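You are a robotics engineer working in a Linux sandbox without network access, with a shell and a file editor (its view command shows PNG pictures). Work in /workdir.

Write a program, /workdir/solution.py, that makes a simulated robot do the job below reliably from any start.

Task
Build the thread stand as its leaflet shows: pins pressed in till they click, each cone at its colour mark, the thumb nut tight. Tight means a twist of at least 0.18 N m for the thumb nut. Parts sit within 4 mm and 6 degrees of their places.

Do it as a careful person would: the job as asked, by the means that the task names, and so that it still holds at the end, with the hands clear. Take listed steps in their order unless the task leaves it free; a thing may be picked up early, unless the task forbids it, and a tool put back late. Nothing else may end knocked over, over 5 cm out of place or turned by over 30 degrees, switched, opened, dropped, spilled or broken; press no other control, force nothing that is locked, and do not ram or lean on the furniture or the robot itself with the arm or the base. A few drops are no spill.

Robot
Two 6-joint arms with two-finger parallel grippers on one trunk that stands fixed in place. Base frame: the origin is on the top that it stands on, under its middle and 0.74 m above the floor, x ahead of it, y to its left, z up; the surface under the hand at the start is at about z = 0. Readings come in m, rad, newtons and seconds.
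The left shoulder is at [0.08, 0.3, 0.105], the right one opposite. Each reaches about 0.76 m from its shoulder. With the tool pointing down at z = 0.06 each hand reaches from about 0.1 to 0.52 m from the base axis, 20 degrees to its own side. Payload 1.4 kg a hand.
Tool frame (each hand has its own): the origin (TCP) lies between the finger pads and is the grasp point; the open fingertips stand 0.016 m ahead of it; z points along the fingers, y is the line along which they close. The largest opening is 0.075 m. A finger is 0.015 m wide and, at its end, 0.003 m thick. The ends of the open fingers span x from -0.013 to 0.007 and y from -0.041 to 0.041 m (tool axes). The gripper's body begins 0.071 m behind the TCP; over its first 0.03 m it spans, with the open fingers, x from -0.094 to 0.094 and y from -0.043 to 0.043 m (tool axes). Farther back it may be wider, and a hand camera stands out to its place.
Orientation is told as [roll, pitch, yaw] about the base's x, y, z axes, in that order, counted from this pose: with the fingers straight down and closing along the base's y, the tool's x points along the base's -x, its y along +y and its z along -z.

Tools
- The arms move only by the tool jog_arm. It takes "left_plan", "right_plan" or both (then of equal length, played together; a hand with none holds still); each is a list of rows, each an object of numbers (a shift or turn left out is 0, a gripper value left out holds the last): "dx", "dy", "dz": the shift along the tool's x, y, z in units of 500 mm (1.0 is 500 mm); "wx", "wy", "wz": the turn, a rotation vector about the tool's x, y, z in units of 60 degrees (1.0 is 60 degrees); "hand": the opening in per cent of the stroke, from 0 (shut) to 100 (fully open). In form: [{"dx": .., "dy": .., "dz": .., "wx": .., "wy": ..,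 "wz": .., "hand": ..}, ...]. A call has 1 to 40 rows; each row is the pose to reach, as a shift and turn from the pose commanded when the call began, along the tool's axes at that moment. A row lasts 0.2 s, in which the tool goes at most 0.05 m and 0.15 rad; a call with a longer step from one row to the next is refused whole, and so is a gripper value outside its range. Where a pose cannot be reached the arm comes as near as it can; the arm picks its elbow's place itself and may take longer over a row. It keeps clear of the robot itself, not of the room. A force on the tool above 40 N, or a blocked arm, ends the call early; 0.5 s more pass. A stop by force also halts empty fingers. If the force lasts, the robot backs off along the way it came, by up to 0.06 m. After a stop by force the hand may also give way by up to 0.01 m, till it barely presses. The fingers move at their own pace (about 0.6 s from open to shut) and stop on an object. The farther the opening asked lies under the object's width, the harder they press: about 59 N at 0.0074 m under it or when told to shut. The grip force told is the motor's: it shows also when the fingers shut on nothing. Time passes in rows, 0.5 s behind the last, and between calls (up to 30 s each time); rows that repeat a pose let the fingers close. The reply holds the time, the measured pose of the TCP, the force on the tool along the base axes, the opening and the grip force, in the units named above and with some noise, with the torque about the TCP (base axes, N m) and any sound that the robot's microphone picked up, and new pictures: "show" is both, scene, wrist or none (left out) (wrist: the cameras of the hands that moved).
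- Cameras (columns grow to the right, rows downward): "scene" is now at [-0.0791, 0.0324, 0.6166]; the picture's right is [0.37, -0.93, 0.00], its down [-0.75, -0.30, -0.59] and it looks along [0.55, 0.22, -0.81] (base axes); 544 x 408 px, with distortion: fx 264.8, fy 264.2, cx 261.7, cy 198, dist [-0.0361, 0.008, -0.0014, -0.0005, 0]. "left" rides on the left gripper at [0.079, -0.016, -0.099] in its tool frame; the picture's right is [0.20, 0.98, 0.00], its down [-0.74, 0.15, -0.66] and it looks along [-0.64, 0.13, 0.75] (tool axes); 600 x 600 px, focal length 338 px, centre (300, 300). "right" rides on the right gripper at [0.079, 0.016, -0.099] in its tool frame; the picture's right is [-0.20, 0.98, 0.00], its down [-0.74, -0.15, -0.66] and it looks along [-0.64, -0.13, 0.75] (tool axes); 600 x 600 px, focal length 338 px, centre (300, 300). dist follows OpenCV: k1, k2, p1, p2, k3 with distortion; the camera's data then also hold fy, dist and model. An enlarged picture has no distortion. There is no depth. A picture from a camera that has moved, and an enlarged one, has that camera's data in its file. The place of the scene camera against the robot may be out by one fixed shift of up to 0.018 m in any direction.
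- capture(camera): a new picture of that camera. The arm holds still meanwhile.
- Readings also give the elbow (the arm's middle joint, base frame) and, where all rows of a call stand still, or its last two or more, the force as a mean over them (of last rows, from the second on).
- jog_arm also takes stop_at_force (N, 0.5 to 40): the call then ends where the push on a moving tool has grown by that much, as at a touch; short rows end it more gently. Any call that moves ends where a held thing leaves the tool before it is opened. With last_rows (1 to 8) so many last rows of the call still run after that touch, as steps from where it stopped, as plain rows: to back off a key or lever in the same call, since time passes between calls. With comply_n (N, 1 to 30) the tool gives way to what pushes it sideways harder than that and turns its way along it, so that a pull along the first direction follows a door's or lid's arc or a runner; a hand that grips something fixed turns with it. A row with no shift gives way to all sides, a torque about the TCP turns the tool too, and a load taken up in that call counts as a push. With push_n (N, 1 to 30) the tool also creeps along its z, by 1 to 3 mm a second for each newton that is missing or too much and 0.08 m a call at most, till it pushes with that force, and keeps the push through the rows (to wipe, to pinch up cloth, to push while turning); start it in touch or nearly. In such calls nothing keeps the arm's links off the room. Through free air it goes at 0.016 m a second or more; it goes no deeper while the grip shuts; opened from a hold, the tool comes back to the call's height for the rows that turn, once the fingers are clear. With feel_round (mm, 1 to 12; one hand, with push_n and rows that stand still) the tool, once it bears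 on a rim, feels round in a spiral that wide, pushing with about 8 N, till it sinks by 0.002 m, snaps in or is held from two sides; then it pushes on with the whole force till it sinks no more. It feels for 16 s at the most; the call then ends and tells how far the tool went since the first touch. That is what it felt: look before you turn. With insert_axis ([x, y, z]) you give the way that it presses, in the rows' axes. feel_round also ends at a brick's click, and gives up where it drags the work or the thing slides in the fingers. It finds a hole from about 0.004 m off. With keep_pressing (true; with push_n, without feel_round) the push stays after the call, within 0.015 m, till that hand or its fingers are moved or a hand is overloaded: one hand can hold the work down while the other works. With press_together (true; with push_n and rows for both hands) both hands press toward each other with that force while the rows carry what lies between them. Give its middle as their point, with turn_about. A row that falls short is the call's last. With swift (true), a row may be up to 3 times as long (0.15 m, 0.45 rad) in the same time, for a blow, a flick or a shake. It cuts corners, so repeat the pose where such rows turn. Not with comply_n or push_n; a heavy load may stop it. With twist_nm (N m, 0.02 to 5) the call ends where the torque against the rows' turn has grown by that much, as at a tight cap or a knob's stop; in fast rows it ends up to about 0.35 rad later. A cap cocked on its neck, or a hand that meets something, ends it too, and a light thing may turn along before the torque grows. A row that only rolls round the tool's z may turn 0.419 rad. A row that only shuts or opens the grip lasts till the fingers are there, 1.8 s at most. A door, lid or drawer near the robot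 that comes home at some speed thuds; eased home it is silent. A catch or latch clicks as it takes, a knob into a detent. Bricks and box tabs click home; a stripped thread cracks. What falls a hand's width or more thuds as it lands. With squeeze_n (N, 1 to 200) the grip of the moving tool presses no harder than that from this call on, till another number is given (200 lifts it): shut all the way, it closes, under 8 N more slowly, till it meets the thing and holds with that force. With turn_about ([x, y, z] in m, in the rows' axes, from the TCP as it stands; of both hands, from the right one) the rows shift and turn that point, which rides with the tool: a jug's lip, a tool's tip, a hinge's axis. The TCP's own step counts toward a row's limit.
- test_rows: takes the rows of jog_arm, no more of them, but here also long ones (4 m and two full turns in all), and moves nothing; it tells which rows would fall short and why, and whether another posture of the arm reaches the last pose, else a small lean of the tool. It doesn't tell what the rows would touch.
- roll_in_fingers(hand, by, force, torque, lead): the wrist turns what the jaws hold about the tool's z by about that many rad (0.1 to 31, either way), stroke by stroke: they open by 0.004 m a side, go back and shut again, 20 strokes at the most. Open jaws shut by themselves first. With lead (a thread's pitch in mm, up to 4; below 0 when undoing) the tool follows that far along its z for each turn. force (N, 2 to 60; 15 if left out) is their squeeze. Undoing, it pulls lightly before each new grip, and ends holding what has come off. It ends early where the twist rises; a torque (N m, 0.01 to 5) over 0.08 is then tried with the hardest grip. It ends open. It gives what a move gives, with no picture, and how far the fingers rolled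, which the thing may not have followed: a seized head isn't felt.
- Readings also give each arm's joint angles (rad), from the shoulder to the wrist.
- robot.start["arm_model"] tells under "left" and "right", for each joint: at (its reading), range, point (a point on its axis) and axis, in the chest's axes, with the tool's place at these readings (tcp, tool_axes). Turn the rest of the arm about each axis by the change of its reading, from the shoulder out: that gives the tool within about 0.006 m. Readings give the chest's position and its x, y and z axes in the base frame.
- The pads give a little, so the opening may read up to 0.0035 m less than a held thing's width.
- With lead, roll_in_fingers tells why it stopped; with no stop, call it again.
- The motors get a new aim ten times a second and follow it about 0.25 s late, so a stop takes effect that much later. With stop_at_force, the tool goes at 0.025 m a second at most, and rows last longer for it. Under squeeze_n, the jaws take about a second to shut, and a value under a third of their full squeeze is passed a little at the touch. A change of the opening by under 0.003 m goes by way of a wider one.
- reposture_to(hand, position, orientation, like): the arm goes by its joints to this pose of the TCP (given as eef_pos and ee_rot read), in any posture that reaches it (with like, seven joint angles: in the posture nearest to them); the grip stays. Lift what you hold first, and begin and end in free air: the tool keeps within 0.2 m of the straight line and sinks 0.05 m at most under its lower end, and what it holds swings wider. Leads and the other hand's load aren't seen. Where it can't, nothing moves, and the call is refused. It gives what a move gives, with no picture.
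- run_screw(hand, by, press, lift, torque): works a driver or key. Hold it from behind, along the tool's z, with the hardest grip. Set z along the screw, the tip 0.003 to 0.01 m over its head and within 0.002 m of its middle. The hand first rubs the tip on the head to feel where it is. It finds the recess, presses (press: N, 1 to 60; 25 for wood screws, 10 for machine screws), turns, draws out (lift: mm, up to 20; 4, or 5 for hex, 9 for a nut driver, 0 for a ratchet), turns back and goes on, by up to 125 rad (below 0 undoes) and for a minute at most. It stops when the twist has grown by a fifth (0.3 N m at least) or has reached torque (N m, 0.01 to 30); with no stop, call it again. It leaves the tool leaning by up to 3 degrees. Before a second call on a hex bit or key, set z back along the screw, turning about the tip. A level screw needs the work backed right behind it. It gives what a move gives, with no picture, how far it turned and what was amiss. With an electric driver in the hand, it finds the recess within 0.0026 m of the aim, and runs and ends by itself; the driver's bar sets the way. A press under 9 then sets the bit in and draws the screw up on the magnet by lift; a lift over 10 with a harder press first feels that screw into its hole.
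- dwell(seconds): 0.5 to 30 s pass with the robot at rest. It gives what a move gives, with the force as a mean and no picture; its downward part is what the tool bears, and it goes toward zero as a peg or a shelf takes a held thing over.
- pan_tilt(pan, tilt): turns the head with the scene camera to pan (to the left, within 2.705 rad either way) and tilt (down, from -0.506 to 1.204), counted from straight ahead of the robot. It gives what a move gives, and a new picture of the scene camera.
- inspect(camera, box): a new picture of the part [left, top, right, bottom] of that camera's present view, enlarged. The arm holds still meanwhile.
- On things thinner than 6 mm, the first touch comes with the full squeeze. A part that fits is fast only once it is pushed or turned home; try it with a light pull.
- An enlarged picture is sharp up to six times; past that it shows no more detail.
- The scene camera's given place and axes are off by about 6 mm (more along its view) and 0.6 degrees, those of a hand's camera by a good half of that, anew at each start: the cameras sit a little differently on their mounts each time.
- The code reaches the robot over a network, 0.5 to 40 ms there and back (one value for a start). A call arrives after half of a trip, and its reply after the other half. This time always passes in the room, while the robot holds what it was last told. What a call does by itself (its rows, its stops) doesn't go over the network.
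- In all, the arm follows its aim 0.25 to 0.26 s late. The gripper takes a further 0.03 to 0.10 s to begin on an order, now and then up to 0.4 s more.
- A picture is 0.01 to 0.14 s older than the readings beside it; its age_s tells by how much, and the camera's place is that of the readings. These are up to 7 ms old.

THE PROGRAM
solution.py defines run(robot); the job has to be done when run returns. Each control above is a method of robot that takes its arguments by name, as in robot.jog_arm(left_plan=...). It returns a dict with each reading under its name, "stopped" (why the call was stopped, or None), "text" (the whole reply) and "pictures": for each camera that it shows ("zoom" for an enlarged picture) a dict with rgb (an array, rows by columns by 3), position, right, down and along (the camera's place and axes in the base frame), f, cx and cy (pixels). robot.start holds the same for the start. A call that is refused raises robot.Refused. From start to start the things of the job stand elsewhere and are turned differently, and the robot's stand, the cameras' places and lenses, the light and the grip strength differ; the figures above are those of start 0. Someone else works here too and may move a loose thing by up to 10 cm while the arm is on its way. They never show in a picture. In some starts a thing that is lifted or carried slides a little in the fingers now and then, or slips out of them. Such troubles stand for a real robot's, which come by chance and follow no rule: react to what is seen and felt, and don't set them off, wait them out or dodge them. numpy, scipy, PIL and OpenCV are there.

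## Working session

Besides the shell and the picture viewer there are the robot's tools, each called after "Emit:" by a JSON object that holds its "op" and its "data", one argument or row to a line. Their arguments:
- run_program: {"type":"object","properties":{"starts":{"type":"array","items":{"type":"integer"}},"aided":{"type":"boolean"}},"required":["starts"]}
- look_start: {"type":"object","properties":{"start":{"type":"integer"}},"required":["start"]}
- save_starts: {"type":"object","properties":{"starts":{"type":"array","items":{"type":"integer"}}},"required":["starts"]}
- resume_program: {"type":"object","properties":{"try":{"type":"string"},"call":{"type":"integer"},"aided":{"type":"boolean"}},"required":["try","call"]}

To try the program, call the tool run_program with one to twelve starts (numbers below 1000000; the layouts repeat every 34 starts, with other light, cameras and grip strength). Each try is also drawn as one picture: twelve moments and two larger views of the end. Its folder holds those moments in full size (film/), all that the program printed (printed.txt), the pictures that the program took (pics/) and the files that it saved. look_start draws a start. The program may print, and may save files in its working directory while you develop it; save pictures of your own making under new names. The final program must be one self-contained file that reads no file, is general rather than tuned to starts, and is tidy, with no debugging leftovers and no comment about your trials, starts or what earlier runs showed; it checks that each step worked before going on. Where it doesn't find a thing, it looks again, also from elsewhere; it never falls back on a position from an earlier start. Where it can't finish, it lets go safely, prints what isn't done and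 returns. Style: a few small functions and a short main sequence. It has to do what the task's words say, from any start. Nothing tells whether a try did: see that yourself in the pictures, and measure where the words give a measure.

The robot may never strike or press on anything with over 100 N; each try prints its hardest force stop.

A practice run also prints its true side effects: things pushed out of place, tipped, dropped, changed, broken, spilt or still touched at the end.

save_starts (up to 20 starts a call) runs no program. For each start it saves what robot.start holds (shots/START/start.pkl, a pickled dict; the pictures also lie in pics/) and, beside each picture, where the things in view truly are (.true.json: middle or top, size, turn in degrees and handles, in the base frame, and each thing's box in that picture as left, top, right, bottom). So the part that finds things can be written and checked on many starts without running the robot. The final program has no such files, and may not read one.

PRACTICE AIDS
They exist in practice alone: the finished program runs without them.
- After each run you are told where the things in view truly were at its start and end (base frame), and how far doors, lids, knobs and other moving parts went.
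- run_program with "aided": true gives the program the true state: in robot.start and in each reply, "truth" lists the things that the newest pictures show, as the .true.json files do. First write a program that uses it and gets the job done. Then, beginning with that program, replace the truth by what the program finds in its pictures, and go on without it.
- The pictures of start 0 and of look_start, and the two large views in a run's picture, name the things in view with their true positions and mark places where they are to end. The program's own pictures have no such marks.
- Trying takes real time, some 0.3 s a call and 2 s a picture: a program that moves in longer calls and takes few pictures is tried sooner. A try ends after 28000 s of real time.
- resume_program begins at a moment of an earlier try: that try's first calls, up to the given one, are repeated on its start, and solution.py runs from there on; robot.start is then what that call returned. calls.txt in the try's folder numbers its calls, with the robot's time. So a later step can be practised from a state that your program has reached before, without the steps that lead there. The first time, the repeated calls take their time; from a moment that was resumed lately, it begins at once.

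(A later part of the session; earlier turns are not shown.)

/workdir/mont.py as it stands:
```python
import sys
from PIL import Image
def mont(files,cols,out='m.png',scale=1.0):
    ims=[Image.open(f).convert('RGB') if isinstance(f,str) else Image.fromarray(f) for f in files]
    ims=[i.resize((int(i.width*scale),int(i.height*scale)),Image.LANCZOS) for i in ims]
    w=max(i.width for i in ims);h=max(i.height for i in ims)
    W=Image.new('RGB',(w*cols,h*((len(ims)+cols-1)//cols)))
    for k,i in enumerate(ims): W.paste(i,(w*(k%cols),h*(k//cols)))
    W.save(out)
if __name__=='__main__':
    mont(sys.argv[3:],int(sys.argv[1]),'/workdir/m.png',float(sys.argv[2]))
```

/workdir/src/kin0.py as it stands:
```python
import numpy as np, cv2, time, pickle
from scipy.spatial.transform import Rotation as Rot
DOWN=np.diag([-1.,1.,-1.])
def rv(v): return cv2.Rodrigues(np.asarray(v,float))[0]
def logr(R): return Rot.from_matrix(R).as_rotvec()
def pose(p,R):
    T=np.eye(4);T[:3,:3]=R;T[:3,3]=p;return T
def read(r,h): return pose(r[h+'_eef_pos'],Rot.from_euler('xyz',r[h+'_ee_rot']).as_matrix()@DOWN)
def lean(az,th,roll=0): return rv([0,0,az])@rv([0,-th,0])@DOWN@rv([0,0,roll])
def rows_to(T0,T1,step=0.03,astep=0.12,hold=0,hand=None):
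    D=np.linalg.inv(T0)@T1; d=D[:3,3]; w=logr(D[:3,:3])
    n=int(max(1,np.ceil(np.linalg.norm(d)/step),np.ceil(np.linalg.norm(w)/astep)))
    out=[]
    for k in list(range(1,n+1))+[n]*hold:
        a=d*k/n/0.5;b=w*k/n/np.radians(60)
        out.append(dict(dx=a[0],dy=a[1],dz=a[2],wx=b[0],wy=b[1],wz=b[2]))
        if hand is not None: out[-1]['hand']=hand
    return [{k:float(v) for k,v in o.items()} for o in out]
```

```bash
cd /workdir; cat > src/kin1.py <<'E'
SIDE={'left':1,'right':-1}
def rx(a): c,s=np.cos(a),np.sin(a); return np.array([[1,0,0],[0,c,-s],[0,s,c]])
def ry(a): c,s=np.cos(a),np.sin(a); return np.array([[c,0,s],[0,1,0],[-s,0,c]])
def rz(a): c,s=np.cos(a),np.sin(a); return np.array([[c,-s,0],[s,c,0],[0,0,1]])
def chain(h,q):
    p0=np.array([0.06,0.3*SIDE[h],0.105]); R0=rz(q[0])
    p1=p0+R0[:,0]*0.02; R1=R0@ry(q[1])
    p2=p1+R1[:,2]*0.264; R2=R1@ry(q[2]-np.pi/2)
    p3=p2+R2@[0.245,0,0.06]; R3=R2@ry(q[3]-np.pi/2)
    p4=p3-R3[:,2]*0.074; R4=R3@rx(q[4])
    R=R4@DOWN@rz(q[5])
    return pose(p4+R[:,2]*0.1663,R),np.array([p0,p1,p2,p3,p4,p4]),np.array([R0[:,2],R0[:,1],R0[:,1],R0[:,1],R3[:,0],R[:,2]])
def fk(h,q): return chain(h,q)[0]
def jac(h,q):
    T,P,A=chain(h,q); return np.vstack([np.cross(A,T[:3,3]-P).T,A.T])
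def ik(h,T):
    R=T[:3,:3]; w=T[:3,3]-0.1663*R[:,2]-[0.06,0.3*SIDE[h],0.105]
    a1=np.arctan2(w[1],w[0]); M=rz(-a1)@R; z=M[:,2]
    a5=np.arcsin(np.clip(z[1],-1,1)); pit=np.arctan2(-z[0],-z[2])
    N=(ry(pit)@rx(a5)@DOWN).T@M; a6=np.arctan2(N[1,0],N[0,0])
    u=np.hypot(w[0],w[1])-0.02+0.074*np.sin(pit); v=w[2]+0.074*np.cos(pit)
    L1,L2=0.264,np.hypot(0.245,0.06); c=(u*u+v*v-L1*L1-L2*L2)/(2*L1*L2)
    if abs(c)>1: return None
    e=np.arccos(c); a2=np.arctan2(u,v)-np.arctan2(L2*np.sin(e),L1+L2*np.cos(e)); a3=e+np.arctan2(0.06,0.245)
    return np.array([a1,a2,a3,pit+np.pi-a2-a3,a5,a6])
def qread(r,h):
    q=np.delete(np.array(r[h+'_joint angles']),2); s=-SIDE[h]
    return np.array([s*q[0],q[1],q[2],q[3],-s*(q[4]-np.pi/2),s*q[5]])
E
cat > a2.py <<'E'
exec(open('src/kin0.py').read());exec(open('src/kin1.py').read())
np.set_printoptions(precision=1,suppress=True,linewidth=200)
st,log=pickle.load(open('runs/004_start12/log.pkl','rb'))
prev=None
for i,(h,T,r) in enumerate(log[:57]):
    q=ik(h,read(r,h)); qc=ik(h,T); qr=qread(r,h)
    tau=jac(h,q).T@np.r_[r[h+'_mean force'],r[h+'_ft_torque']]
    if prev is not None and (i<40): print(i,'%.1f'%(abs(q-qr).max()*1000),'dqc',(qc-pc)*1000,'dq',(q-prev)*1000,'e',(qc-q)*1000,'tau',np.round(tau*10,0))
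    prev=q;pc=qc
E
python3 a2.py
```

```text
1 165.7 dqc [   0.  -272.2  197.4  -25.3    0.     0. ] dq [  -1.9 -276.8  177.8   36.1    4.2    0.1] e [ 10.3  -6.5  23.8 -32.   12.4  19.3] tau [  1.  -4. -16.  -8.  -1.  -0.]
2 165.2 dqc [-813.8    0.     0.     0.     0.    -0. ] dq [-803.3  -20.4   37.9   -0.5   -2.3   -0.4] e [ -0.1  13.9 -14.2 -31.5  14.7  19.6] tau [ 2.  7. 24. 16.  0. -1.]
3 148.3 dqc [-344.9  -57.3  269.7 -194.9   46.  -894.1] dq [-327.7  -22.1  234.7 -203.2   40.6 -844.1] e [-17.4 -21.3  20.9 -23.2  20.  -30.3] tau [  4.  -5. -21. -12.   2.   1.]
4 172.0 dqc [-126.  -105.5  -59.8  125.9  128.3  -26.6] dq [-124.9 -119.7  -14.6   72.2  129.9  -32.2] e [-18.5  -7.  -24.3  30.4  18.4 -24.7] tau [ 2.  6. 12.  1.  1.  1.]
5 153.3 dqc [ 137.8  282.9 -239.2   77.5 -173.6 -164.7] dq [ 107.9  261.8 -236.6   84.7 -135.7 -172.2] e [ 11.3  14.  -26.9  23.2 -19.5 -17.1] tau [-5.  7. 23. 12. -3.  1.]
6 156.2 dqc [ 533.2 -268.3  290.9 -275.4 -166.7 1493.1] dq [ 532.1 -244.   250.6 -225.8 -164.2 1447.6] e [ 12.5 -10.3  13.5 -26.4 -22.   28.5] tau [ -2.  -4. -21. -13.  -3.  -1.]
7 144.3 dqc [  93.9  241.6 -230.9  214.5  133.2  569.4] dq [  98.5  212.9 -190.5  165.3   95.9  574.7] e [  7.8  18.4 -27.   22.8  15.2  23.2] tau [-3.  7. 25. 14. -3. -1.]
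8 148.0 dqc [ -45.4 -379.1  227.7 -145.1  -96.8 -462. ] dq [ -27.1 -349.7  180.2  -94.4  -63.  -419.6] e [-10.5 -10.9  20.5 -27.9 -18.6 -19.1] tau [  4.  -4. -19. -10.   4.   1.]
9 171.5 dqc [-298.   199.7   15.9  -21.7  166.7 -611.3] dq [-293.6  175.5   30.6  -26.5  130.3 -605.2] e [-14.9  13.2   5.8 -23.1  17.9 -25.2] tau [ 3. -2. -1.  4.  2.  1.]
10 127.2 dqc [ 253.6  112.9 -223.1   86.6 -107.8  869.6] dq [ 228.9  107.5 -193.4   41.   -73.1  822.2] e [  9.8  18.6 -23.9  22.5 -16.9  22.1] tau [-2.  6. 25. 15. -0. -1.]
11 162.7 dqc [ -286.6   -24.     69.3    -1.7    89.7 -1070.5] dq [ -262.1   -16.7    36.9     3.8    56.1 -1023.2] e [-14.6  11.3   8.5  17.   16.8 -25.1] tau [  4.  -7. -11.  -4.   2.   1.]
12 168.7 dqc [-349.9   69.3  -61.6   53.9   43.5 -935.1] dq [-359.    88.9  -61.9   41.6   50.5 -939.6] e [ -5.6  -8.2   8.8  29.4   9.7 -20.5] tau [  3.  -6. -17. -11.   3.   1.]
13 133.5 dqc [231.3  59.7 -98.8  16.9 -18.8 334.7] dq [208.1  42.8 -66.8  16.4  -2.7 282.9] e [ 17.6   8.7 -23.2  29.8  -6.5  31.3] tau [-3.  5. 22. 14. -3. -1.]
14 169.5 dqc [ 275.6  -15.4   36.9  -88.9 -118.  1170.7] dq [ 286.5  -20.2   25.2  -30.5 -110.1 1181. ] e [  6.6  13.5 -11.4 -28.5 -14.4  21. ] tau [-4.  7. 26. 18. -1. -1.]
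15 163.0 dqc [-19.  -39.9 163.8 -53.4  62.8 -39.6] dq [ -5.5  -4.8 131.6 -54.9  30.    0.8] e [ -6.8 -21.6  20.8 -27.   18.4 -19.4] tau [ -1.  -4. -21. -13.  -1.   1.]
16 164.9 dqc [-116.9   92.5 -247.   155.7   30.2 -609. ] dq [-115.3   50.3 -202.1  102.4   31.7 -608.8] e [ -8.4  20.5 -24.1  26.3  16.9 -19.6] tau [ 3.  7. 27. 16.  2.  1.]
17 168.9 dqc [ 119.3 -415.8  430.  -270.    12.5  646.7] dq [ 102.9 -379.2  388.5 -215.    19.8  606.2] e [  7.9 -16.   17.4 -28.7   9.6  20.9] tau [ -1.  -4. -19. -11.  -2.  -1.]
18 140.5 dqc [ 140.3  171.6 -234.5  177.5  -92.1  369. ] dq [ 139.6  141.4 -192.7  122.8  -66.7  371.8] e [  8.7  14.2 -24.4  26.1 -15.8  18.1] tau [-2.  6. 24. 13. -1. -1.]
19 139.6 dqc [ 3.   3.2 -2.  -0.9 -0.6  2.9] dq [ 3.6  1.  -1.8  1.1 -1.2  5.5] e [  8.   16.4 -24.6  24.  -15.2  15.6] tau [-3.  7. 27. 15. -1. -1.]
20 139.8 dqc [ 2.9  3.2 -2.  -0.9 -0.6  2.9] dq [ 0.4 -0.2  0.1  0.1 -0.1  0.4] e [ 10.6  19.8 -26.8  23.  -15.7  18. ] tau [-2.  8. 27. 15. -1. -1.]
21 140.5 dqc [ 2.9  3.2 -2.1 -0.9 -0.6  2.9] dq [ 1.1  5.3 -6.5  1.2  0.2 -0.9] e [ 12.4  17.7 -22.3  20.9 -16.5  21.7] tau [-3.  8. 27. 15. -2. -1.]
22 140.7 dqc [ 2.9  3.2 -2.1 -0.9 -0.6  2.8] dq [ 3.1  4.9 -0.4  0.1  0.   3.7] e [ 12.1  16.  -24.   19.8 -17.1  20.9] tau [-3.  7. 26. 15. -2. -1.]
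23 138.4 dqc [ 2.9  3.2 -2.1 -0.9 -0.6  2.8] dq [ 2.2  5.3 -5.4  0.2 -0.5  2.1] e [ 12.8  13.9 -20.7  18.7 -17.2  21.6] tau [-3.  8. 27. 15. -1. -1.]
24 140.4 dqc [ 2.8  3.2 -2.1 -0.9 -0.6  2.8] dq [ 3.4  4.  -3.8 -1.7 -1.9  3.1] e [ 12.2  13.1 -18.9  19.4 -15.9  21.3] tau [-3.  7. 26. 15. -1. -1.]
25 138.1 dqc [-2.8 -3.2  2.1  0.9  0.6 -2.8] dq [-0.4  0.3 -0.6  0.3  0.1 -0.4] e [  9.8   9.6 -16.3  20.1 -15.4  18.9] tau [-2.  5. 18.  9. -1. -1.]
26 138.1 dqc [-2.9 -3.2  2.1  0.9  0.6 -2.8] dq [-1.   0.  -0.8  0.8 -0.2  0.9] e [  8.    6.4 -13.4  20.1 -14.6  15.2] tau [-1.  5. 14.  7. -0. -1.]
27 138.2 dqc [-2.9 -3.2  2.1  0.9  0.6 -2.8] dq [-3.1 -0.1  0.1 -0.1  0.5 -2. ] e [  8.1   3.4 -11.4  21.1 -14.5  14.4] tau [-0.  4. 13.  5.  1. -0.]
28 137.9 dqc [-2.9 -3.2  2.1  0.9  0.6 -2.9] dq [ 0.3  0.3 -0.2 -0.1 -0.1  0.3] e [  4.9  -0.1  -9.1  22.1 -13.8  11.2] tau [ 0.  2.  5.  1.  1. -0.]
29 138.1 dqc [-2.9 -3.2  2.   0.9  0.6 -2.9] dq [-0.3 -0.2 -0.7  0.9  0.1 -0.3] e [  2.3  -3.1  -6.4  22.2 -13.3   8.6] tau [ 0.  2.  4. -0.  1.  0.]
30 139.8 dqc [-3.  -3.2  2.   0.9  0.6 -2.9] dq [-0.8 -1.7  1.5 -1.3 -1.5  0.9] e [  0.1  -4.5  -5.8  24.5 -11.2   4.8] tau [ 1.  1. -2. -4.  1. -0.]
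31 140.2 dqc [ 4.2 -2.1  1.3  1.  -0.9  4.1] dq [ 0.8 -0.4  0.3  0.2 -0.2  0.8] e [  3.5  -6.2  -4.8  25.3 -11.9   8.1] tau [ 1. -1. -7. -7.  1. -0.]
32 140.1 dqc [ 4.2 -2.1  1.3  1.  -0.9  4.2] dq [ 1.2  0.2 -0.1 -0.  -0.1  0.2] e [  6.5  -8.5  -3.4  26.4 -12.7  12. ] tau [-0. -1. -8. -8.  0. -0.]
33 140.5 dqc [ 4.3 -2.1  1.3  1.  -0.9  4.2] dq [ 2.8 -0.4 -0.1  0.5  0.  -0.2] e [  7.9 -10.1  -1.9  26.9 -13.6  16.4] tau [-2. -2. -9. -8. -1. -1.]
34 137.2 dqc [ 4.3 -2.1  1.3  1.1 -0.9  4.2] dq [-0.1  1.3 -1.2  1.5  1.4 -0.8] e [ 12.3 -13.5   0.6  26.5 -15.9  21.4] tau [ -3.  -2. -11. -10.  -2.  -1.]
35 138.1 dqc [ 4.3 -2.1  1.3  1.1 -0.9  4.2] dq [ 5.  -0.9  0.4 -0.4  0.3  5.8] e [ 11.6 -14.7   1.5  27.9 -17.1  19.8] tau [ -4.  -2. -12. -11.  -3.  -1.]
36 136.6 dqc [ 4.3 -2.   1.3  1.1 -0.9  4.3] dq [ 1.1  1.5 -2.5  6.7 -1.3  2.7] e [ 14.8 -18.2   5.2  22.3 -16.7  21.4] tau [ -4.  -1. -12. -12.  -3.  -1.]
37 136.7 dqc [-4.3  2.  -1.3 -1.1  0.9 -4.3] dq [-0.4 -0.1  0.1 -0.1  0.5 -2.3] e [ 10.9 -16.    3.9  21.3 -16.3  19.4] tau [ -4.  -2. -12. -10.  -3.  -0.]
38 138.1 dqc [-4.3  2.1 -1.3 -1.1  0.9 -4.2] dq [-0.5 -1.4  1.6 -1.5 -0.1  1.3] e [  7.  -12.6   1.1  21.8 -15.3  13.9] tau [-3. -2. -9. -8. -2. -1.]
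39 138.3 dqc [-4.3  2.1 -1.3 -1.1  0.9 -4.2] dq [-1.4 -0.2  0.1  0.   0.3 -1.4] e [  4.2 -10.3  -0.4  20.7 -14.8  11.1] tau [ 0. -1. -6. -6.  0. -1.]
```

```bash
cd /workdir; sed -i 's/pose(p4+R\[:,2\]\*0.1663,R)/pose(p4+R@[0.044,0,0.1663],R)/; s/w=T\[:3,3\]-0.1663\*R\[:,2\]-/w=T[:3,3]-R@[0.044,0,0.1663]-/' src/kin1.py; python3 a2.py | awk 'NR<=30' | sed 's/dqc \[[^]]*\]//' ; python3 mont.py 2 1 runs/004_start12/film/03* runs/004_start12/film/09*; python3 -c "
from PIL import Image
print(Image.open('runs/004_start12/film.png').size, Image.open('m.png').size)"
```

```text
1 1.1  dq [  -1.2 -281.3  220.4   -2.     4.     0.9] e [  6.9  -6.   21.7 -30.5  12.6  15.8] tau [  1.  -4. -15.  -6.  -1.  -0.]
2 1.3  dq [-803.2  -20.4   44.4   -7.    -2.3   -0.2] e [ -3.7  14.4 -22.6 -23.5  14.9  16.1] tau [ 2.  7. 23. 14.  0. -1.]
3 0.8  dq [-183.5  -67.2  277.1 -203.7   31.9 -700.2] e [-10.5 -25.3  21.6 -22.8  15.7 -23.7] tau [  4.  -5. -21. -11.   0.  -0.]
4 1.1  dq [-101.3 -128.6  -17.3   62.2  116.    -8.1] e [-12.5 -11.  -23.3  29.3  17.1 -18.3] tau [ 2.  6. 10. -1.  3.  2.]
5 1.5  dq [  90.1  240.8 -217.4  108.4 -114.7 -190.3] e [ 11.6  12.  -22.5  23.7 -17.7 -16.9] tau [-5.  7. 23. 11.  0.  3.]
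6 1.2  dq [ 306.  -178.3  185.4 -233.  -145.4 1222.8] e [  7.  -13.1  12.1 -24.4 -18.9  23.4] tau [ -2.  -4. -21. -12.  -2.  -1.]
7 2.2  dq [  27.6  161.4 -142.2  171.7   85.6  502.4] e [  7.1  15.8 -23.   23.5  13.1  22.4] tau [-3.  6. 23. 12. -5. -3.]
8 2.4  dq [  -3.2 -305.7  149.  -111.3  -32.9 -390.5] e [ -6.7 -10.1  17.4 -27.2 -17.6 -15. ] tau [  4.  -4. -17.  -8.   5.   3.]
9 1.8  dq [-160.4  198.4   18.5  -27.    91.9 -477.4] e [-10.4  12.5   3.1 -20.1  17.2 -20.7] tau [ 3. -2. -0.  5.  2.  2.]
10 2.4  dq [  93.7   63.1 -178.7   65.7  -50.2  688.9] e [  8.4  15.6 -23.3  22.6 -18.6  20.4] tau [-2.  7. 24. 13. -3. -3.]
11 1.5  dq [ -93.4   18.6   11.8   -1.2   28.  -856.7] e [-10.5  10.4  12.9  12.7  18.  -20.8] tau [  4.  -7. -10.  -3.   2.   2.]
12 1.0  dq [-237.9   -3.8   20.    44.6   43.4 -818.4] e [ -0.8 -11.3  12.3  26.6  14.3 -15.4] tau [  3.  -6. -17. -11.   0.  -0.]
13 1.9  dq [ 172.3   80.1 -107.5   21.6   -0.5  247.1] e [ 13.6  12.7 -25.8  29.2  -4.1  27.4] tau [-3.  5. 22. 13. -1.  1.]
14 1.9  dq [ 114.6   34.4  -30.7  -25.7  -93.7 1009.6] e [  4.2  12.3 -17.6 -21.8 -13.   18.7] tau [-4.  7. 25. 17. -2. -3.]
15 1.1  dq [ -6.5  -3.6 144.5 -68.   27.1  -0.3] e [ -4.3 -20.6  19.6 -26.   19.4 -16.8] tau [ -1.  -4. -20. -12.  -1.   1.]
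16 1.5  dq [ -21.2   45.8 -212.6  118.7   25.2 -514.9] e [ -6.3  19.4 -23.6  26.   18.  -17.4] tau [ 3.  7. 24. 14.  3.  3.]
17 2.1  dq [  -3.6 -368.5  408.7 -244.4   40.   502.1] e [  3.  -16.4  16.6 -26.7  12.5  16.7] tau [ -1.  -4. -18. -10.  -2.  -1.]
18 0.7  dq [  79.9  113.  -181.2  134.6  -56.9  312.7] e [  6.7  11.9 -23.7  25.7 -17.1  15.8] tau [-2.  6. 23. 12. -3. -3.]
19 1.0  dq [ 2.8  0.4 -1.5  1.2 -1.1  4.7] e [  6.9  14.3 -24.3  24.  -16.6  14. ] tau [-3.  8. 25. 13. -3. -3.]
20 1.1  dq [ 0.3 -0.2  0.2  0.1 -0.1  0.3] e [  9.4  17.4 -26.7  23.5 -17.1  16.5] tau [-2.  8. 25. 13. -3. -3.]
21 1.0  dq [ 1.9  5.2 -7.2  2.   0.  -0.1] e [ 10.4  15.  -21.8  21.  -17.8  19.4] tau [-3.  8. 25. 13. -4. -4.]
22 2.1  dq [ 3.1  4.5 -0.2  0.2 -0.4  3.5] e [ 10.2  13.3 -23.8  20.3 -17.9  18.7] tau [-3.  7. 24. 13. -4. -3.]
23 1.0  dq [ 2.5  4.9 -5.9  1.  -0.5  2.4] e [ 10.5  11.3 -20.2  18.9 -18.   19. ] tau [-3.  8. 25. 13. -3. -3.]
24 1.4  dq [ 3.5  3.6 -4.4 -0.9 -1.8  3.1] e [  9.9  10.5 -18.1  19.3 -16.8  18.6] tau [-3.  7. 25. 13. -3. -3.]
25 1.3  dq [-0.3  0.3 -0.6  0.3  0.1 -0.3] e [  7.4   7.4 -15.2  19.4 -16.3  16.2] tau [-2.  5. 16.  8. -2. -2.]
26 2.0  dq [-1.2 -0.1 -0.7  0.8 -0.2  0.8] e [  5.8   4.6 -12.2  19.  -15.5  12.7] tau [-1.  5. 13.  5. -1. -2.]
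27 0.9  dq [-2.7  0.  -0.  -0.1  0.4 -1.7] e [  5.7   1.7  -9.9  19.6 -15.3  11.6] tau [-0.  4. 12.  4. -0. -1.]
28 1.1  dq [ 0.3  0.3 -0.2 -0.1 -0.1  0.3] e [  2.5  -1.4  -7.5  20.1 -14.6   8.5] tau [ 0.  2.  5.  1.  1. -0.]
29 1.2  dq [-0.3 -0.2 -0.7  0.8  0.1 -0.3] e [ -0.   -4.1  -4.6  19.8 -14.1   6. ] tau [ 0.  2.  3. -1.  1.  0.]
30 2.1  dq [-1.1 -1.8  1.5 -1.4 -1.2  0.7] e [ -1.9  -5.1  -3.8  21.6 -12.3   2.5] tau [ 1.  1. -2. -4.  1.  0.]
(1280, 1000) (1280, 400)
```

View /workdir/runs/004_start12/film.png

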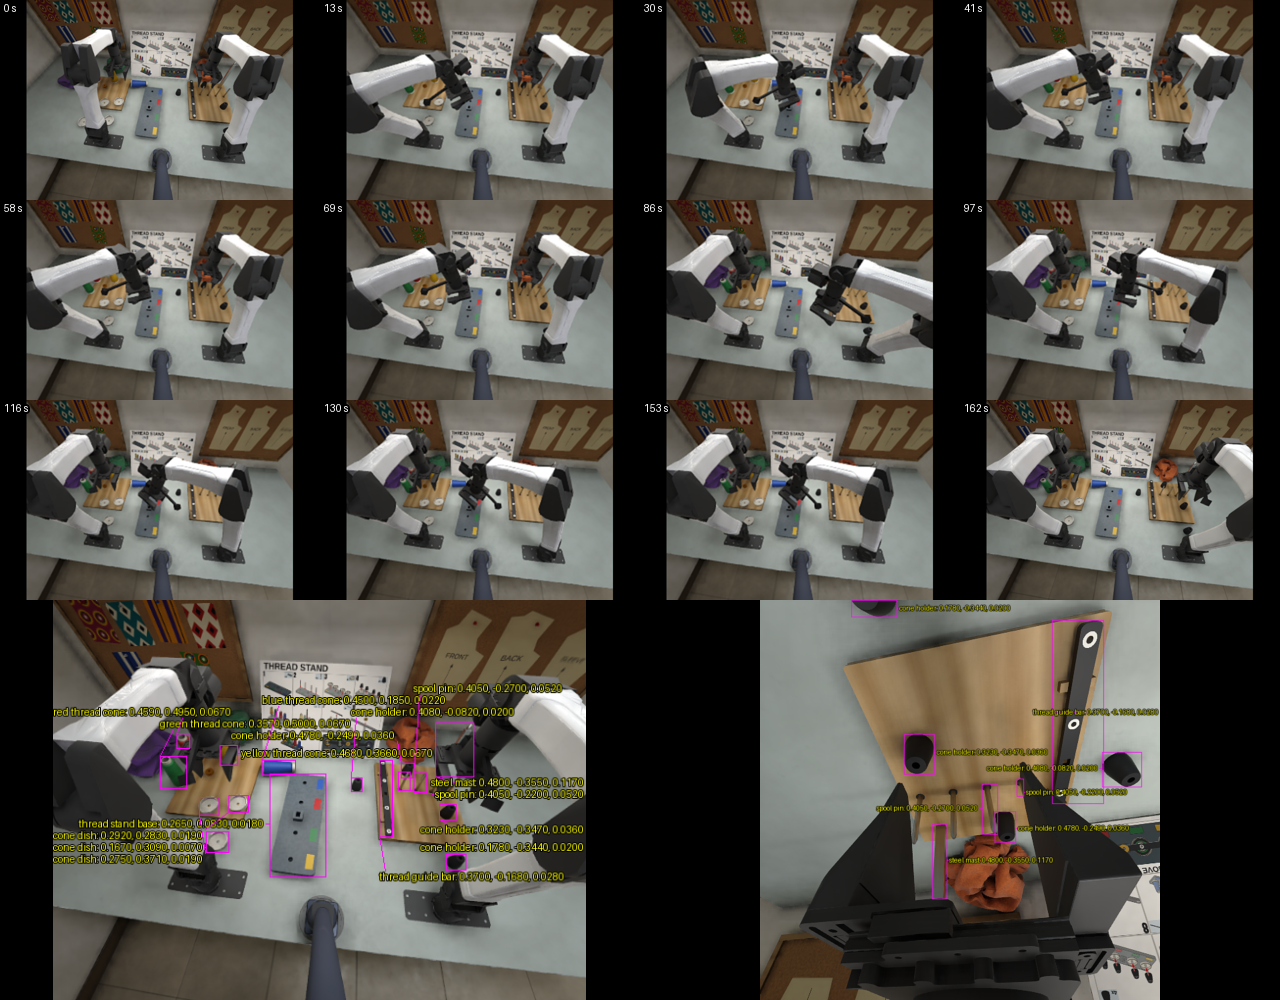

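```bash
cd /workdir; cat > a3.py <<'E'
exec(open('src/kin0.py').read());exec(open('src/kin1.py').read())
import json
from PIL import Image
np.set_printoptions(precision=1,suppress=True,linewidth=200)
p=json.load(open('runs/003_start1/pics/006_zoom.json')); im=np.array(Image.open('runs/003_start1/z5.png'))
R=np.array([p['right'],p['down'],p['along']]).T; C=np.array(p['position'])
def bp(u,z):
    u=np.atleast_2d(u); d=np.c_[(u[:,0]-p['cx'])/p['f'],(u[:,1]-p['cy'])/p['f'],np.ones(len(u))]@R.T
    return C+d*((z-C[2])/d[:,2:3])
hsv=cv2.cvtColor(im,cv2.COLOR_RGB2HSV)
holes=bp(np.array([[353,82],[335,183],[307,335],[283,466]])/1.4,0.016)
c=holes.mean(0); ex=holes[3]-holes[0]; ex/=np.linalg.norm(ex); ey=np.cross([0,0,1],ex)
print(c*1000,ex,(holes-c)@ex*1000)
g=np.mgrid[-80:80:0.25,-185:185:0.25]/1000
P=c+g[1][...,None]*ex-g[0][...,None]*ey
Q=(P-C)@R; u=(Q[...,0]/Q[...,2]*p['f']+p['cx']).astype('f4'); v=(Q[...,1]/Q[...,2]*p['f']+p['cy']).astype('f4')
o=cv2.remap(im,u,v,cv2.INTER_CUBIC)
s=cv2.cvtColor(o,cv2.COLOR_RGB2HSV)[...,1]>95
n,l,st,ce=cv2.connectedComponentsWithStats(s.astype('u1'))
for a,b in zip(st,ce):
    if a[4]>500: print(a[2:4]/4,b/4-[185,80])
Image.fromarray(o).save('m.png')
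E
python3 a3.py
```

```text
[325.3 122.7  16. ] [-1. -0.  0.] [-132.5  -52.7   52.9  132.3]
[370. 160.] [ 0.1 -3.3]
[43. 22.] [-132.2   52. ]
[41.2 20.5] [-52.7  51.9]
[41.2 20.8] [53.3 51.8]
[40.8 20.5] [132.7  51.6]
```

View /workdir/m.png

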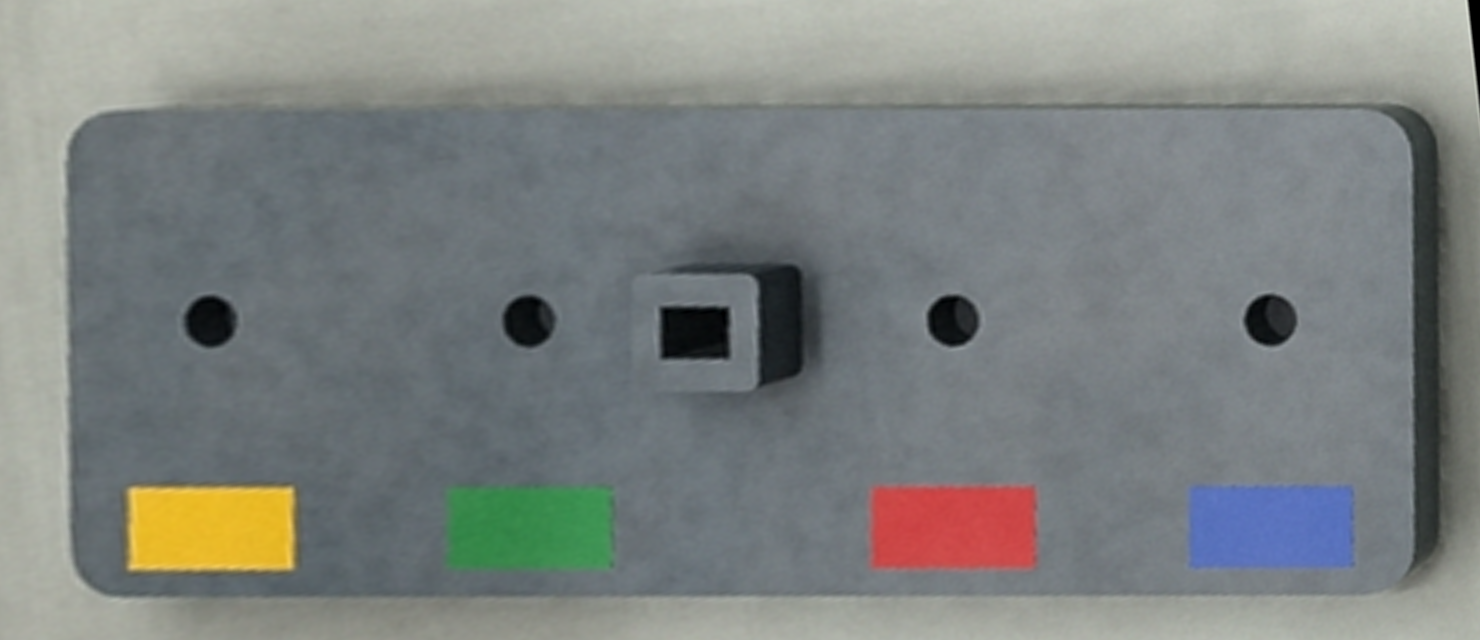

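```bash
cd /workdir; cat > v0.py <<'E'
exec(open('src/kin0.py').read());exec(open('src/kin1.py').read())
from PIL import Image
from scipy.optimize import least_squares
from mont import mont
np.set_printoptions(precision=2,suppress=True,linewidth=200)
inv=np.linalg.inv
def camT(p):
    R=np.array([p['right'],p['down'],p['along']]).T; U,_,V=np.linalg.svd(R); return pose(p['position'],U@V)
def app(T,P): return P@T[:3,:3].T+T[:3,3]
def proj(p,Q): return Q[:,:2]/Q[:,2:]*p['f']+[p['cx'],p['cy']]
def ex(x): return pose(x[:3],rv(x[3:6]))
def circle(c,r,n):
    a=np.arange(n)*2*np.pi/n; d=np.c_[np.cos(a),np.sin(a),0*a]; return c+r*d,-d
def rect(c,w,h,step,m=0.002):
    P=[];N=[]
    for s in(1,-1):
        for t in np.linspace(-w+m,w-m,int(2*w/step)+1): P.append([t,s*h,0]);N.append([0,-s,0])
        for t in np.linspace(-h+m,h-m,int(2*h/step)+1): P.append([s*w,t,0]);N.append([-s,0,0])
    return c+np.array(P),np.array(N,float)
XS=[-.13,-.052,.052,.13]; TOP=0.015
COL=[[.5,.5,-1],[-.5,1,-.5],[1,-.5,-.5],[-.7,-.3,1]]
def basemodel():
    P=[];N=[];W=[]
    def add(e,w): P.append(e[0]);N.append(e[1]);W.append(np.tile(w,(len(e[0]),1)))
    for x,w in zip(XS,COL):
        add(circle(np.array([x,0,TOP]),0.0064,12),[-.33]*3)
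        add(rect(np.array([x,-0.051,TOP]),0.02,0.01,0.005),w)
    add(rect(np.array([0,0,0.035]),0.0083,0.0063,0.004),[-.33]*3)
    return map(np.concatenate,(P,N,W))
BP,BN,BW=basemodel()
def fitbase(p,T,mask):
    L=np.log(cv2.GaussianBlur(p['rgb'].astype('f4'),(0,0),0.8)+15)
    def samp(u): return cv2.remap(L,u[...,0].astype('f4')-.5,u[...,1].astype('f4')-.5,cv2.INTER_LINEAR,borderMode=cv2.BORDER_REPLICATE)
    def geo(T):
        Q=app(T,BP);u=proj(p,Q);n=proj(p,app(T,BP+1e-4*np.cross(BN,[0,0,1])))-u;n=np.c_[n[:,1],-n[:,0]];n/=np.linalg.norm(n,axis=1)[:,None]
        n*=np.sign(((proj(p,app(T,BP+1e-4*BN))-u)*n).sum(1))[:,None]
        return u,n
    def vis(u):
        i=np.clip(u.astype(int),0,599);return (u>3).all(-1)&(u<596).all(-1)&~mask[i[...,1],i[...,0]]
    best=(-1,)
    g=np.mgrid[-50:51:2,-50:51:2].reshape(2,-1).T
    for roll in (-.06,-.03,0,.03,.06):
      for dz in(-.008,0,.008):
        T1=ex([0,0,dz,0,0,roll])@T;u,n=geo(T1);U=u[None]+g[:,None]
        s=(np.clip(((samp(U+3*n)-samp(U-3*n))*BW).sum(-1),-.3,.3)*vis(U)).sum(1);k=s.argmax()
        if s[k]>best[0]: best=(s[k],T1,g[k],u)
    _,T,d,u=best;ok=vis(u+d)
    x=least_squares(lambda x:np.r_[(proj(p,app(ex(x)@T,BP[ok]))-u[ok]-d).ravel(),x*100],np.zeros(6)).x;T=ex(x)@T
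    for rng in(12,10,8,6,4,3,3):
        u,n=geo(T);t=np.arange(-rng,rng+.1,.25);U=u[:,None]+t[None,:,None]*n[:,None]
        s=((samp(U+n[:,None])-samp(U-n[:,None]))*BW[:,None]).sum(-1)
        lin=np.linalg.norm(np.exp(samp(U+n[:,None]))-np.exp(samp(U-n[:,None])),axis=-1)
        k=(lin*(s>0.6*s.max(1,keepdims=True))).argmax(1);ok=vis(u)&(s.max(1)>.08);m=u+t[k][:,None]*n
        f=lambda x:((proj(p,app(ex(x)@T,BP[ok]))-m[ok])*n[ok]).sum(1)
        r=least_squares(lambda x:np.r_[f(x),x*10],np.zeros(6),loss='cauchy',f_scale=rng/6);T=ex(r.x)@T
    e=f(np.zeros(6))
    return T,ok.sum(),np.median(abs(e)),(BP[ok],m[ok],n[ok],np.where(ok)[0])
def gmask(ims):
    a=np.array([i.max(-1) for i in ims]); m=(np.percentile(a,80,axis=0)<110); m[440:]=1
    return cv2.dilate(m.astype('u1'),np.ones((7,7)))>0
if __name__=='__main__':
  import sys
  for d in sys.argv[1:]:
    st,log=pickle.load(open(d+'/log.pkl','rb'));out=[]
    b=[t for t in st['truth'] if 'base' in t['name']][0];B=pose([*b['centre'][:2],0],rz(np.radians(b['yaw'])))@pose([0,.008,0],np.eye(3))
    for h in('left','right'):
        rs=[r for hh,T,r in log if hh==h and h in r.get('pictures',{})];mask=gmask([r['pictures'][h]['rgb'] for r in rs])
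        for r in rs:
            p=r['pictures'][h];C=camT(p);T,n,e,obs=fitbase(p,inv(C)@B,mask);Ct=B@inv(T);E=read(r,h);M=inv(E)@C;Et=Ct@inv(M)
            out.append((h,ik(h,E),Ct,M,n,e,obs,B))
            if d==sys.argv[1]: print(h,n,'%.2f'%e,'q',ik(h,E),'dp',(Et-E)[:3,3]*1e3,'dr(tool)',np.degrees(logr(E[:3,:3].T@Et[:3,:3])))
    print(M[:3].round(4).tolist())
    pickle.dump(out,open(d+'/fit.pkl','wb'))
E
python3 v0.py runs/004_start12 runs/004_start2 runs/004_start6
```

```text
left 159 0.25 q [-0.99 -0.19  2.03  1.23  0.02 -0.72] dp [ 0.42  5.26 -0.8 ] dr(tool) [-3.23 -0.37  3.02]
left 169 0.24 q [-1.09 -0.32  2.02  1.3   0.13 -0.72] dp [-0.3   4.08 -1.44] dr(tool) [-3.34 -0.35  3.39]
left 172 0.25 q [-1.   -0.08  1.8   1.4   0.02 -0.91] dp [-0.38  2.07 -1.07] dr(tool) [-3.05 -1.41  3.24]
left 158 0.24 q [-0.7  -0.25  1.99  1.17 -0.13  0.31] dp [ 0.02  6.2  -0.05] dr(tool) [-1.62  1.93  3.14]
left 129 0.25 q [-0.67 -0.09  1.84  1.34 -0.04  0.81] dp [2.86 2.87 2.78] dr(tool) [-0.34  1.69  3.06]
left 171 0.25 q [-0.67 -0.4   1.99  1.23 -0.07  0.42] dp [0.31 6.7  0.86] dr(tool) [-1.38  2.02  3.15]
left 161 0.22 q [-0.83 -0.2   2.01  1.2   0.02 -0.06] dp [0.56 5.9  1.71] dr(tool) [-2.33  1.33  3.08]
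left 150 0.24 q [-0.74 -0.14  1.83  1.27 -0.03  0.63] dp [1.64 3.99 2.33] dr(tool) [-0.86  2.29  3.22]
left 178 0.24 q [-0.83 -0.12  1.84  1.27 -0.   -0.23] dp [-0.4   4.69  0.99] dr(tool) [-2.74  0.94  3.04]
left 176 0.24 q [-1.07 -0.12  1.86  1.31  0.04 -1.04] dp [-0.36  3.66 -2.05] dr(tool) [-2.77 -1.42  3.03]
left 164 0.24 q [-0.9  -0.04  1.76  1.34  0.04 -0.8 ] dp [-1.88  2.83 -0.57] dr(tool) [-2.89 -0.89  3.17]
left 160 0.22 q [-0.79 -0.01  1.73  1.31 -0.06  0.21] dp [0.66 4.45 2.01] dr(tool) [-2.14  2.16  3.15]
left 148 0.23 q [-0.79 -0.01  1.87  1.24 -0.03  0.21] dp [1.67 4.75 2.25] dr(tool) [-1.81  1.91  2.93]
left 154 0.23 q [-0.81  0.03  1.66  1.36 -0.   -0.3 ] dp [-0.01  2.93  1.29] dr(tool) [-2.98  0.8   2.99]
left 158 0.23 q [-0.82 -0.33  2.07  1.12  0.04  0.2 ] dp [-0.71  5.76  0.01] dr(tool) [-1.57  1.66  3.36]
left 156 0.24 q [-0.74 -0.22  1.88  1.25 -0.02  0.51] dp [0.29 4.73 2.  ] dr(tool) [-1.16  2.02  3.27]
right 102 0.22 q [ 1.06  0.34  1.36  1.29  0.04 -0.1 ] dp [  1.46 -15.    -5.87] dr(tool) [-0.57  3.58 -1.05]
right 110 0.22 q [ 0.94  0.25  1.43  1.27  0.08 -0.71] dp [  2.45 -14.26  -7.73] dr(tool) [-2.49  2.55 -0.81]
right 100 0.25 q [ 0.92  0.04  1.85  1.02  0.19 -0.37] dp [  1.09 -14.56  -7.67] dr(tool) [-1.55  3.01 -0.66]
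right 103 0.25 q [ 1.01  0.29  1.35  1.44  0.05 -0.31] dp [  5.49 -13.65  -4.47] dr(tool) [-1.85  2.79 -1.06]
right 110 0.21 q [1.09 0.51 1.06 1.47 0.01 0.36] dp [  2.53 -13.85  -5.04] dr(tool) [ 0.77  3.51 -0.9 ]
right 117 0.24 q [ 1.01  0.28  1.38  1.35  0.01 -0.48] dp [  3.07 -13.98  -6.31] dr(tool) [-2.28  3.03 -1.22]
right 129 0.24 q [ 0.99  0.39  1.27  1.46  0.02 -0.6 ] dp [  3.75 -12.24  -4.15] dr(tool) [-2.26  2.19 -1.09]
right 101 0.20 q [1.07 0.38 1.44 1.03 0.02 0.24] dp [  2.3  -16.09  -9.9 ] dr(tool) [ 0.54  4.04 -1.02]
right 121 0.21 q [ 1.1   0.45  1.12  1.41 -0.01  0.25] dp [  2.24 -14.72  -6.16] dr(tool) [ 0.46  3.72 -1.04]
right 113 0.24 q [ 1.12  0.31  1.5   1.08 -0.09  0.05] dp [  2.97 -16.09  -9.56] dr(tool) [-0.32  3.96 -1.25]
right 129 0.22 q [ 1.07  0.37  1.27  1.29  0.   -0.05] dp [  1.64 -14.91  -7.21] dr(tool) [-0.35  3.57 -1.16]
right 106 0.25 q [ 1.12  0.3   1.43  1.16 -0.02  0.5 ] dp [  1.18 -14.79  -8.58] dr(tool) [ 1.59  3.92 -1.1 ]
right 130 0.25 q [ 1.05  0.31  1.33  1.27  0.   -0.37] dp [  2.92 -14.08  -6.87] dr(tool) [-1.48  3.62 -1.23]
right 121 0.25 q [ 0.97  0.37  1.27  1.47  0.01 -0.66] dp [  3.35 -12.02  -4.21] dr(tool) [-2.22  2.14 -1.07]
right 134 0.24 q [ 1.13  0.48  1.23  1.34 -0.05  0.75] dp [  1.29 -13.99  -5.5 ] dr(tool) [ 2.17  3.34 -1.14]
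right 123 0.22 q [1.05 0.38 1.43 1.05 0.07 0.04] dp [  1.12 -15.43  -9.63] dr(tool) [-0.07  4.04 -0.98]
[[-0.2011, -0.7387, -0.6433, 0.079], [0.9796, -0.1515, -0.1323, 0.0152], [0.0003, -0.6568, 0.7541, -0.0994]]
[[-0.2049, -0.7387, -0.6422, 0.0798], [0.9788, -0.1537, -0.1354, 0.0156], [0.0013, -0.6563, 0.7545, -0.099]]
[[-0.2023, -0.7393, -0.6423, 0.0785], [0.9793, -0.1526, -0.1327, 0.0163], [0.0001, -0.6559, 0.7549, -0.0988]]
```

```bash
cd /workdir; cat > a4.py <<'E'
from v0 import *
def grav(h,q):
    T,P,A=chain(h,q)
    ms=[(1.3,(P[1]+P[2])/2,1),(1.0,(P[2]+P[3])/2,2),(0.45,(P[3]+P[4])/2,3),(0.35,P[4]+T[:3,2]*.02,4),(0.7,app(T,np.array([[-.03,0,-.09]]))[0],5)]
    return np.array([sum(m*9.81*np.cross(c-P[j],[0,0,-1])@A[j] for m,c,l in ms if l>=j) for j in range(6)])
for d in ['12','2','6']:
    out=pickle.load(open(f'runs/004_start{d}/fit.pkl','rb'))
    st,log=pickle.load(open(f'runs/004_start{d}/log.pkl','rb'))
    for h in('left','right'):
        o=[x for x in out if x[0]==h]
        es=[ik(h,T)-ik(h,read(r,h)) for hh,T,r in log if hh==h and h in r.get('pictures',{})]
        es=[e for e,x in zip(es,o) if x[5]<.35 and x[4]>70];o=[x for x in o if x[5]<.35 and x[4]>70]
        G=[grav(h,x[1]) for x in o]
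        for name,sg,sb in(('off',1e-6,1e-6),('+sag',.01,1e-6),('+play',.01,.005)):
            sig=np.r_[[.05]*6,[sg]*6,[.002]*3,[.005]*3,.0005,.0005,1e-4,1e-5,1e-5,.005,[sb]*6]
            def res(x,full=False):
                x=x*sig;R=[];E=[]
                for (hh,q,Ct,M,n,e,(P,m,nn,_),B),g,ee in zip(o,G,es):
                    C=fk(h,q+x[:6]+x[6:12]*g+x[24:]*np.tanh(ee/.005))@M@ex(x[12:18]);B2=B@ex(x[18:24])
                    R.append(((proj(dict(f=337.7,cx=300,cy=300),app(inv(C)@B2,P))-m)*nn).sum(1)*.3)
                    D=inv(inv(B)@Ct@inv(M))@inv(B2)@C@inv(M);E.append(np.r_[D[:3,3]*1e3,np.degrees(logr(D[:3,:3]))])
                return np.array(E) if full else np.r_[np.concatenate(R),x/sig]
            r=least_squares(res,np.zeros(30),loss='soft_l1',f_scale=1,max_nfev=12);x=r.x*sig
            print(d,h,len(o),name,'px%.2f'%(np.median(abs(r.fun))/.3),'res',res(r.x,1).std(0),'off',np.degrees(x[:6]),'sag',x[7:11]*1e3,'cam',x[12:15]*1e3,np.degrees(x[15:18]),x[24:]*1e3 if sb>1e-5 else '')
E
python3 a4.py
```

```text
12 left 16 off px0.66 res [0.78 0.64 1.23 0.28 0.35 0.15] off [-0.89  0.91  2.87 -1.62  1.54  2.04] sag [-0.  0.  0.  0.] cam [ -1.17   8.73 -15.49] [-0.6   0.35  0.72] 
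12 left 16 +sag px0.66 res [0.73 0.62 1.23 0.27 0.36 0.15] off [-0.6   2.    0.85 -0.72  1.49  1.81] sag [-1.71  1.04  5.51 15.8 ] cam [ -1.41   4.98 -11.58] [-0.72  0.34  0.78] 
12 left 16 +play px0.56 res [0.63 0.71 1.25 0.31 0.36 0.14] off [-0.44  2.27 -0.57  0.13  1.43  1.84] sag [-1.55  2.59  5.09 12.4 ] cam [-1.34  2.23 -9.51] [-0.89  0.32  0.91] [-2.81 -0.6  -0.39 -1.23 -1.21 -0.27]
12 right 16 off px0.76 res [0.89 0.85 0.8  0.21 0.32 0.13] off [-2.    0.84  2.01  1.04  1.41 -1.22] sag [-0.  0.  0.  0.] cam [ 1.34  1.14 -7.54] [-0.38 -0.39 -1.05] 
12 right 16 +sag px0.55 res [0.56 0.94 0.39 0.19 0.15 0.12] off [-1.51  1.51 -7.76  3.15  0.95 -2.01] sag [-0.89 23.42 10.25 15.97] cam [ 0.21 -4.75  1.36] [ 0.12 -0.38 -0.33] 
12 right 16 +play px0.30 res [0.61 0.6  0.4  0.15 0.24 0.09] off [-1.59  2.23 -1.99  3.09  0.96 -2.12] sag [-1.    1.23 34.76 23.53] cam [-0.07 -5.95 -0.82] [-0.05 -0.29 -0.29] [-3.33 -4.14 -3.02 -2.5  -1.53 -0.62]
2 left 14 off px0.73 res [0.62 1.09 0.74 0.32 0.18 0.06] off [ 0.28 -0.5   2.38 -2.47 -1.32 -1.41] sag [ 0. -0. -0.  0.] cam [-1.8   0.48 -4.16] [-0.09 -0.12 -0.01] 
2 left 14 +sag px0.69 res [0.58 0.94 0.84 0.23 0.26 0.05] off [ 0.22 -2.23  0.83 -2.63 -1.51 -1.28] sag [ 2.28  7.78 -5.15 39.43] cam [-2.4   0.04 -3.05] [0.22 0.04 0.15] 
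2 left 14 +play px0.44 res [0.47 0.76 0.82 0.31 0.22 0.09] off [ 0.43 -1.59  1.28 -1.88 -1.66 -1.44] sag [1.95 3.12 3.72 8.56] cam [-2.4  -1.01 -2.1 ] [ 0.07 -0.03  0.06] [-3.37 -0.7  -0.52 -1.14 -3.19 -2.47]
2 right 15 off px0.70 res [1.12 1.06 1.15 0.26 0.51 0.21] off [ 0.44  0.91  1.37 -1.26 -0.67 -3.09] sag [-0.  0.  0. -0.] cam [-0.27  2.03  1.09] [ 0.1  -0.79 -0.54] 
2 right 15 +sag px0.61 res [0.98 0.98 0.92 0.24 0.46 0.21] off [ 0.45  0.73 -3.18 -0.13 -0.74 -3.36] sag [ 0.18 11.34  7.8   4.46] cam [-0.91 -1.55  5.82] [ 0.29 -0.71 -0.34] 
2 right 15 +play px0.59 res [1.1  0.97 0.96 0.25 0.51 0.18] off [ 0.47  0.77 -3.01 -0.11 -0.73 -3.11] sag [ 0.42 10.6   5.96  3.5 ] cam [-0.47 -1.32  5.31] [ 0.23 -0.76 -0.42] [-2.44 -0.87 -0.52 -0.3  -2.77 -2.51]
6 left 16 off px0.76 res [0.83 0.74 0.8  0.25 0.17 0.12] off [-0.11  0.33  2.5  -1.7   0.79 -0.89] sag [-0.  0.  0.  0.] cam [-1.46  5.19 -9.47] [ 0.26 -0.14 -0.03] 
6 left 16 +sag px0.73 res [0.67 0.51 0.8  0.16 0.19 0.12] off [-0.08 -0.2  -1.03 -0.73  0.71 -1.01] sag [ 0.34  8.61  5.62 37.18] cam [-2.06  0.23 -4.55] [0.3  0.03 0.14] 
6 left 16 +play px0.52 res [0.49 0.57 0.84 0.17 0.18 0.11] off [-0.01  0.3  -0.24 -0.3   0.65 -0.96] sag [ 0.43  3.9  12.8   8.22] cam [-1.34  0.03 -4.53] [ 0.17 -0.06  0.02] [-2.82 -1.1  -1.14 -1.68 -2.37 -1.07]
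6 right 16 off px0.75 res [0.7  1.11 0.66 0.37 0.3  0.2 ] off [-0.4   0.55  1.72 -1.13  1.18 -1.13] sag [ 0.  0.  0. -0.] cam [-3.79  2.69 -1.91] [-0.31 -0.28 -0.09] 
6 right 16 +sag px0.66 res [0.51 0.77 0.56 0.2  0.28 0.17] off [-0.34 -0.92 -1.74 -0.62  1.06 -1.19] sag [ 1.48 10.68  6.04 25.56] cam [-3.68 -0.24  3.29] [ 0.16 -0.34 -0.11] 
6 right 16 +play px0.45 res [0.61 0.85 0.55 0.24 0.32 0.14] off [-0.47 -0.13  0.57 -0.25  1.19 -1.33] sag [ 1.12 -0.19 14.17 35.94] cam [-3.39 -1.43  1.94] [ 0.04 -0.37 -0.12] [-2.41 -0.67  0.04 -1.44 -1.33 -0.58]
```

```bash
cd /workdir; cat > a5.py <<'E'
from v0 import *
from scipy.sparse import lil_matrix
ismark=BP[:,1]<-.03; issock=BP[:,2]>.03; ishole=~ismark&~issock; inner=(abs(BP[:,0])<.09)&~issock
for d in ['12','2','6']:
    out=pickle.load(open(f'runs/004_start{d}/fit.pkl','rb'))
    for h in('left','right'):
        o=[x for x in out if x[0]==h and x[5]<.35 and x[4]>70]
        def res(x):
            g=x[:12]*1e-3;R=[]
            P=BP+np.outer(issock,[0,0,g[0]])+np.outer(ismark,[0,g[1],0])+np.outer(inner*np.sign(BP[:,0]),[g[2],0,0])-BN*(ishole*g[3]+ismark*g[4]+issock*g[5])[:,None]+np.outer(issock,[g[10],g[11],0])
            for i,(hh,q,Ct,M,n,e,(_,m,nn,idx),B) in enumerate(o):
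                Q=app(ex(x[12+6*i:18+6*i]*1e-3)@inv(Ct)@B,P[idx]);u=Q[:,:2]/Q[:,2:];u=u*(1+g[9]*(u*u).sum(1,keepdims=True))*(337.7+x[6])+300+x[7:9]
                R.append(((u-m)*nn).sum(1))
            return np.concatenate(R)
        r=least_squares(res,np.zeros(12+6*len(o)),loss='cauchy',f_scale=.3,max_nfev=30)
        print(d,h,'%.3f'%np.median(abs(r.fun)),r.x[:12])
print('sockz marky inner holer mark+ sock+ df cx cy k1*1000 sx sy')
E
python3 a5.py
```

```text
12 left 0.156 [-3.54 -0.05  0.05 -0.17  0.08 -0.22 -3.34 -1.97 -3.91  5.66 -0.17  0.09]
12 right 0.144 [-2.87  0.08  0.03 -0.07  0.11 -0.12 -0.92  0.33 -1.23  1.81 -0.21 -0.73]
2 left 0.162 [-3.72  0.02 -0.   -0.42  0.13 -0.23  2.71 -0.86  2.68  0.5   0.08  0.21]
2 right 0.186 [-3.39 -0.02 -0.04 -0.38  0.12 -0.38  3.73  1.5   3.69  1.73  0.09 -0.2 ]
6 left 0.146 [-3.35  0.01  0.03 -0.29  0.11 -0.18 -1.65 -0.05 -1.94  1.41 -0.25 -0.21]
6 right 0.153 [-3.01  0.01 -0.04 -0.12  0.09 -0.13  0.78  0.32  0.33  0.85  0.35 -0.33]
sockz marky inner holer mark+ sock+ df cx cy k1*1000 sx sy
```

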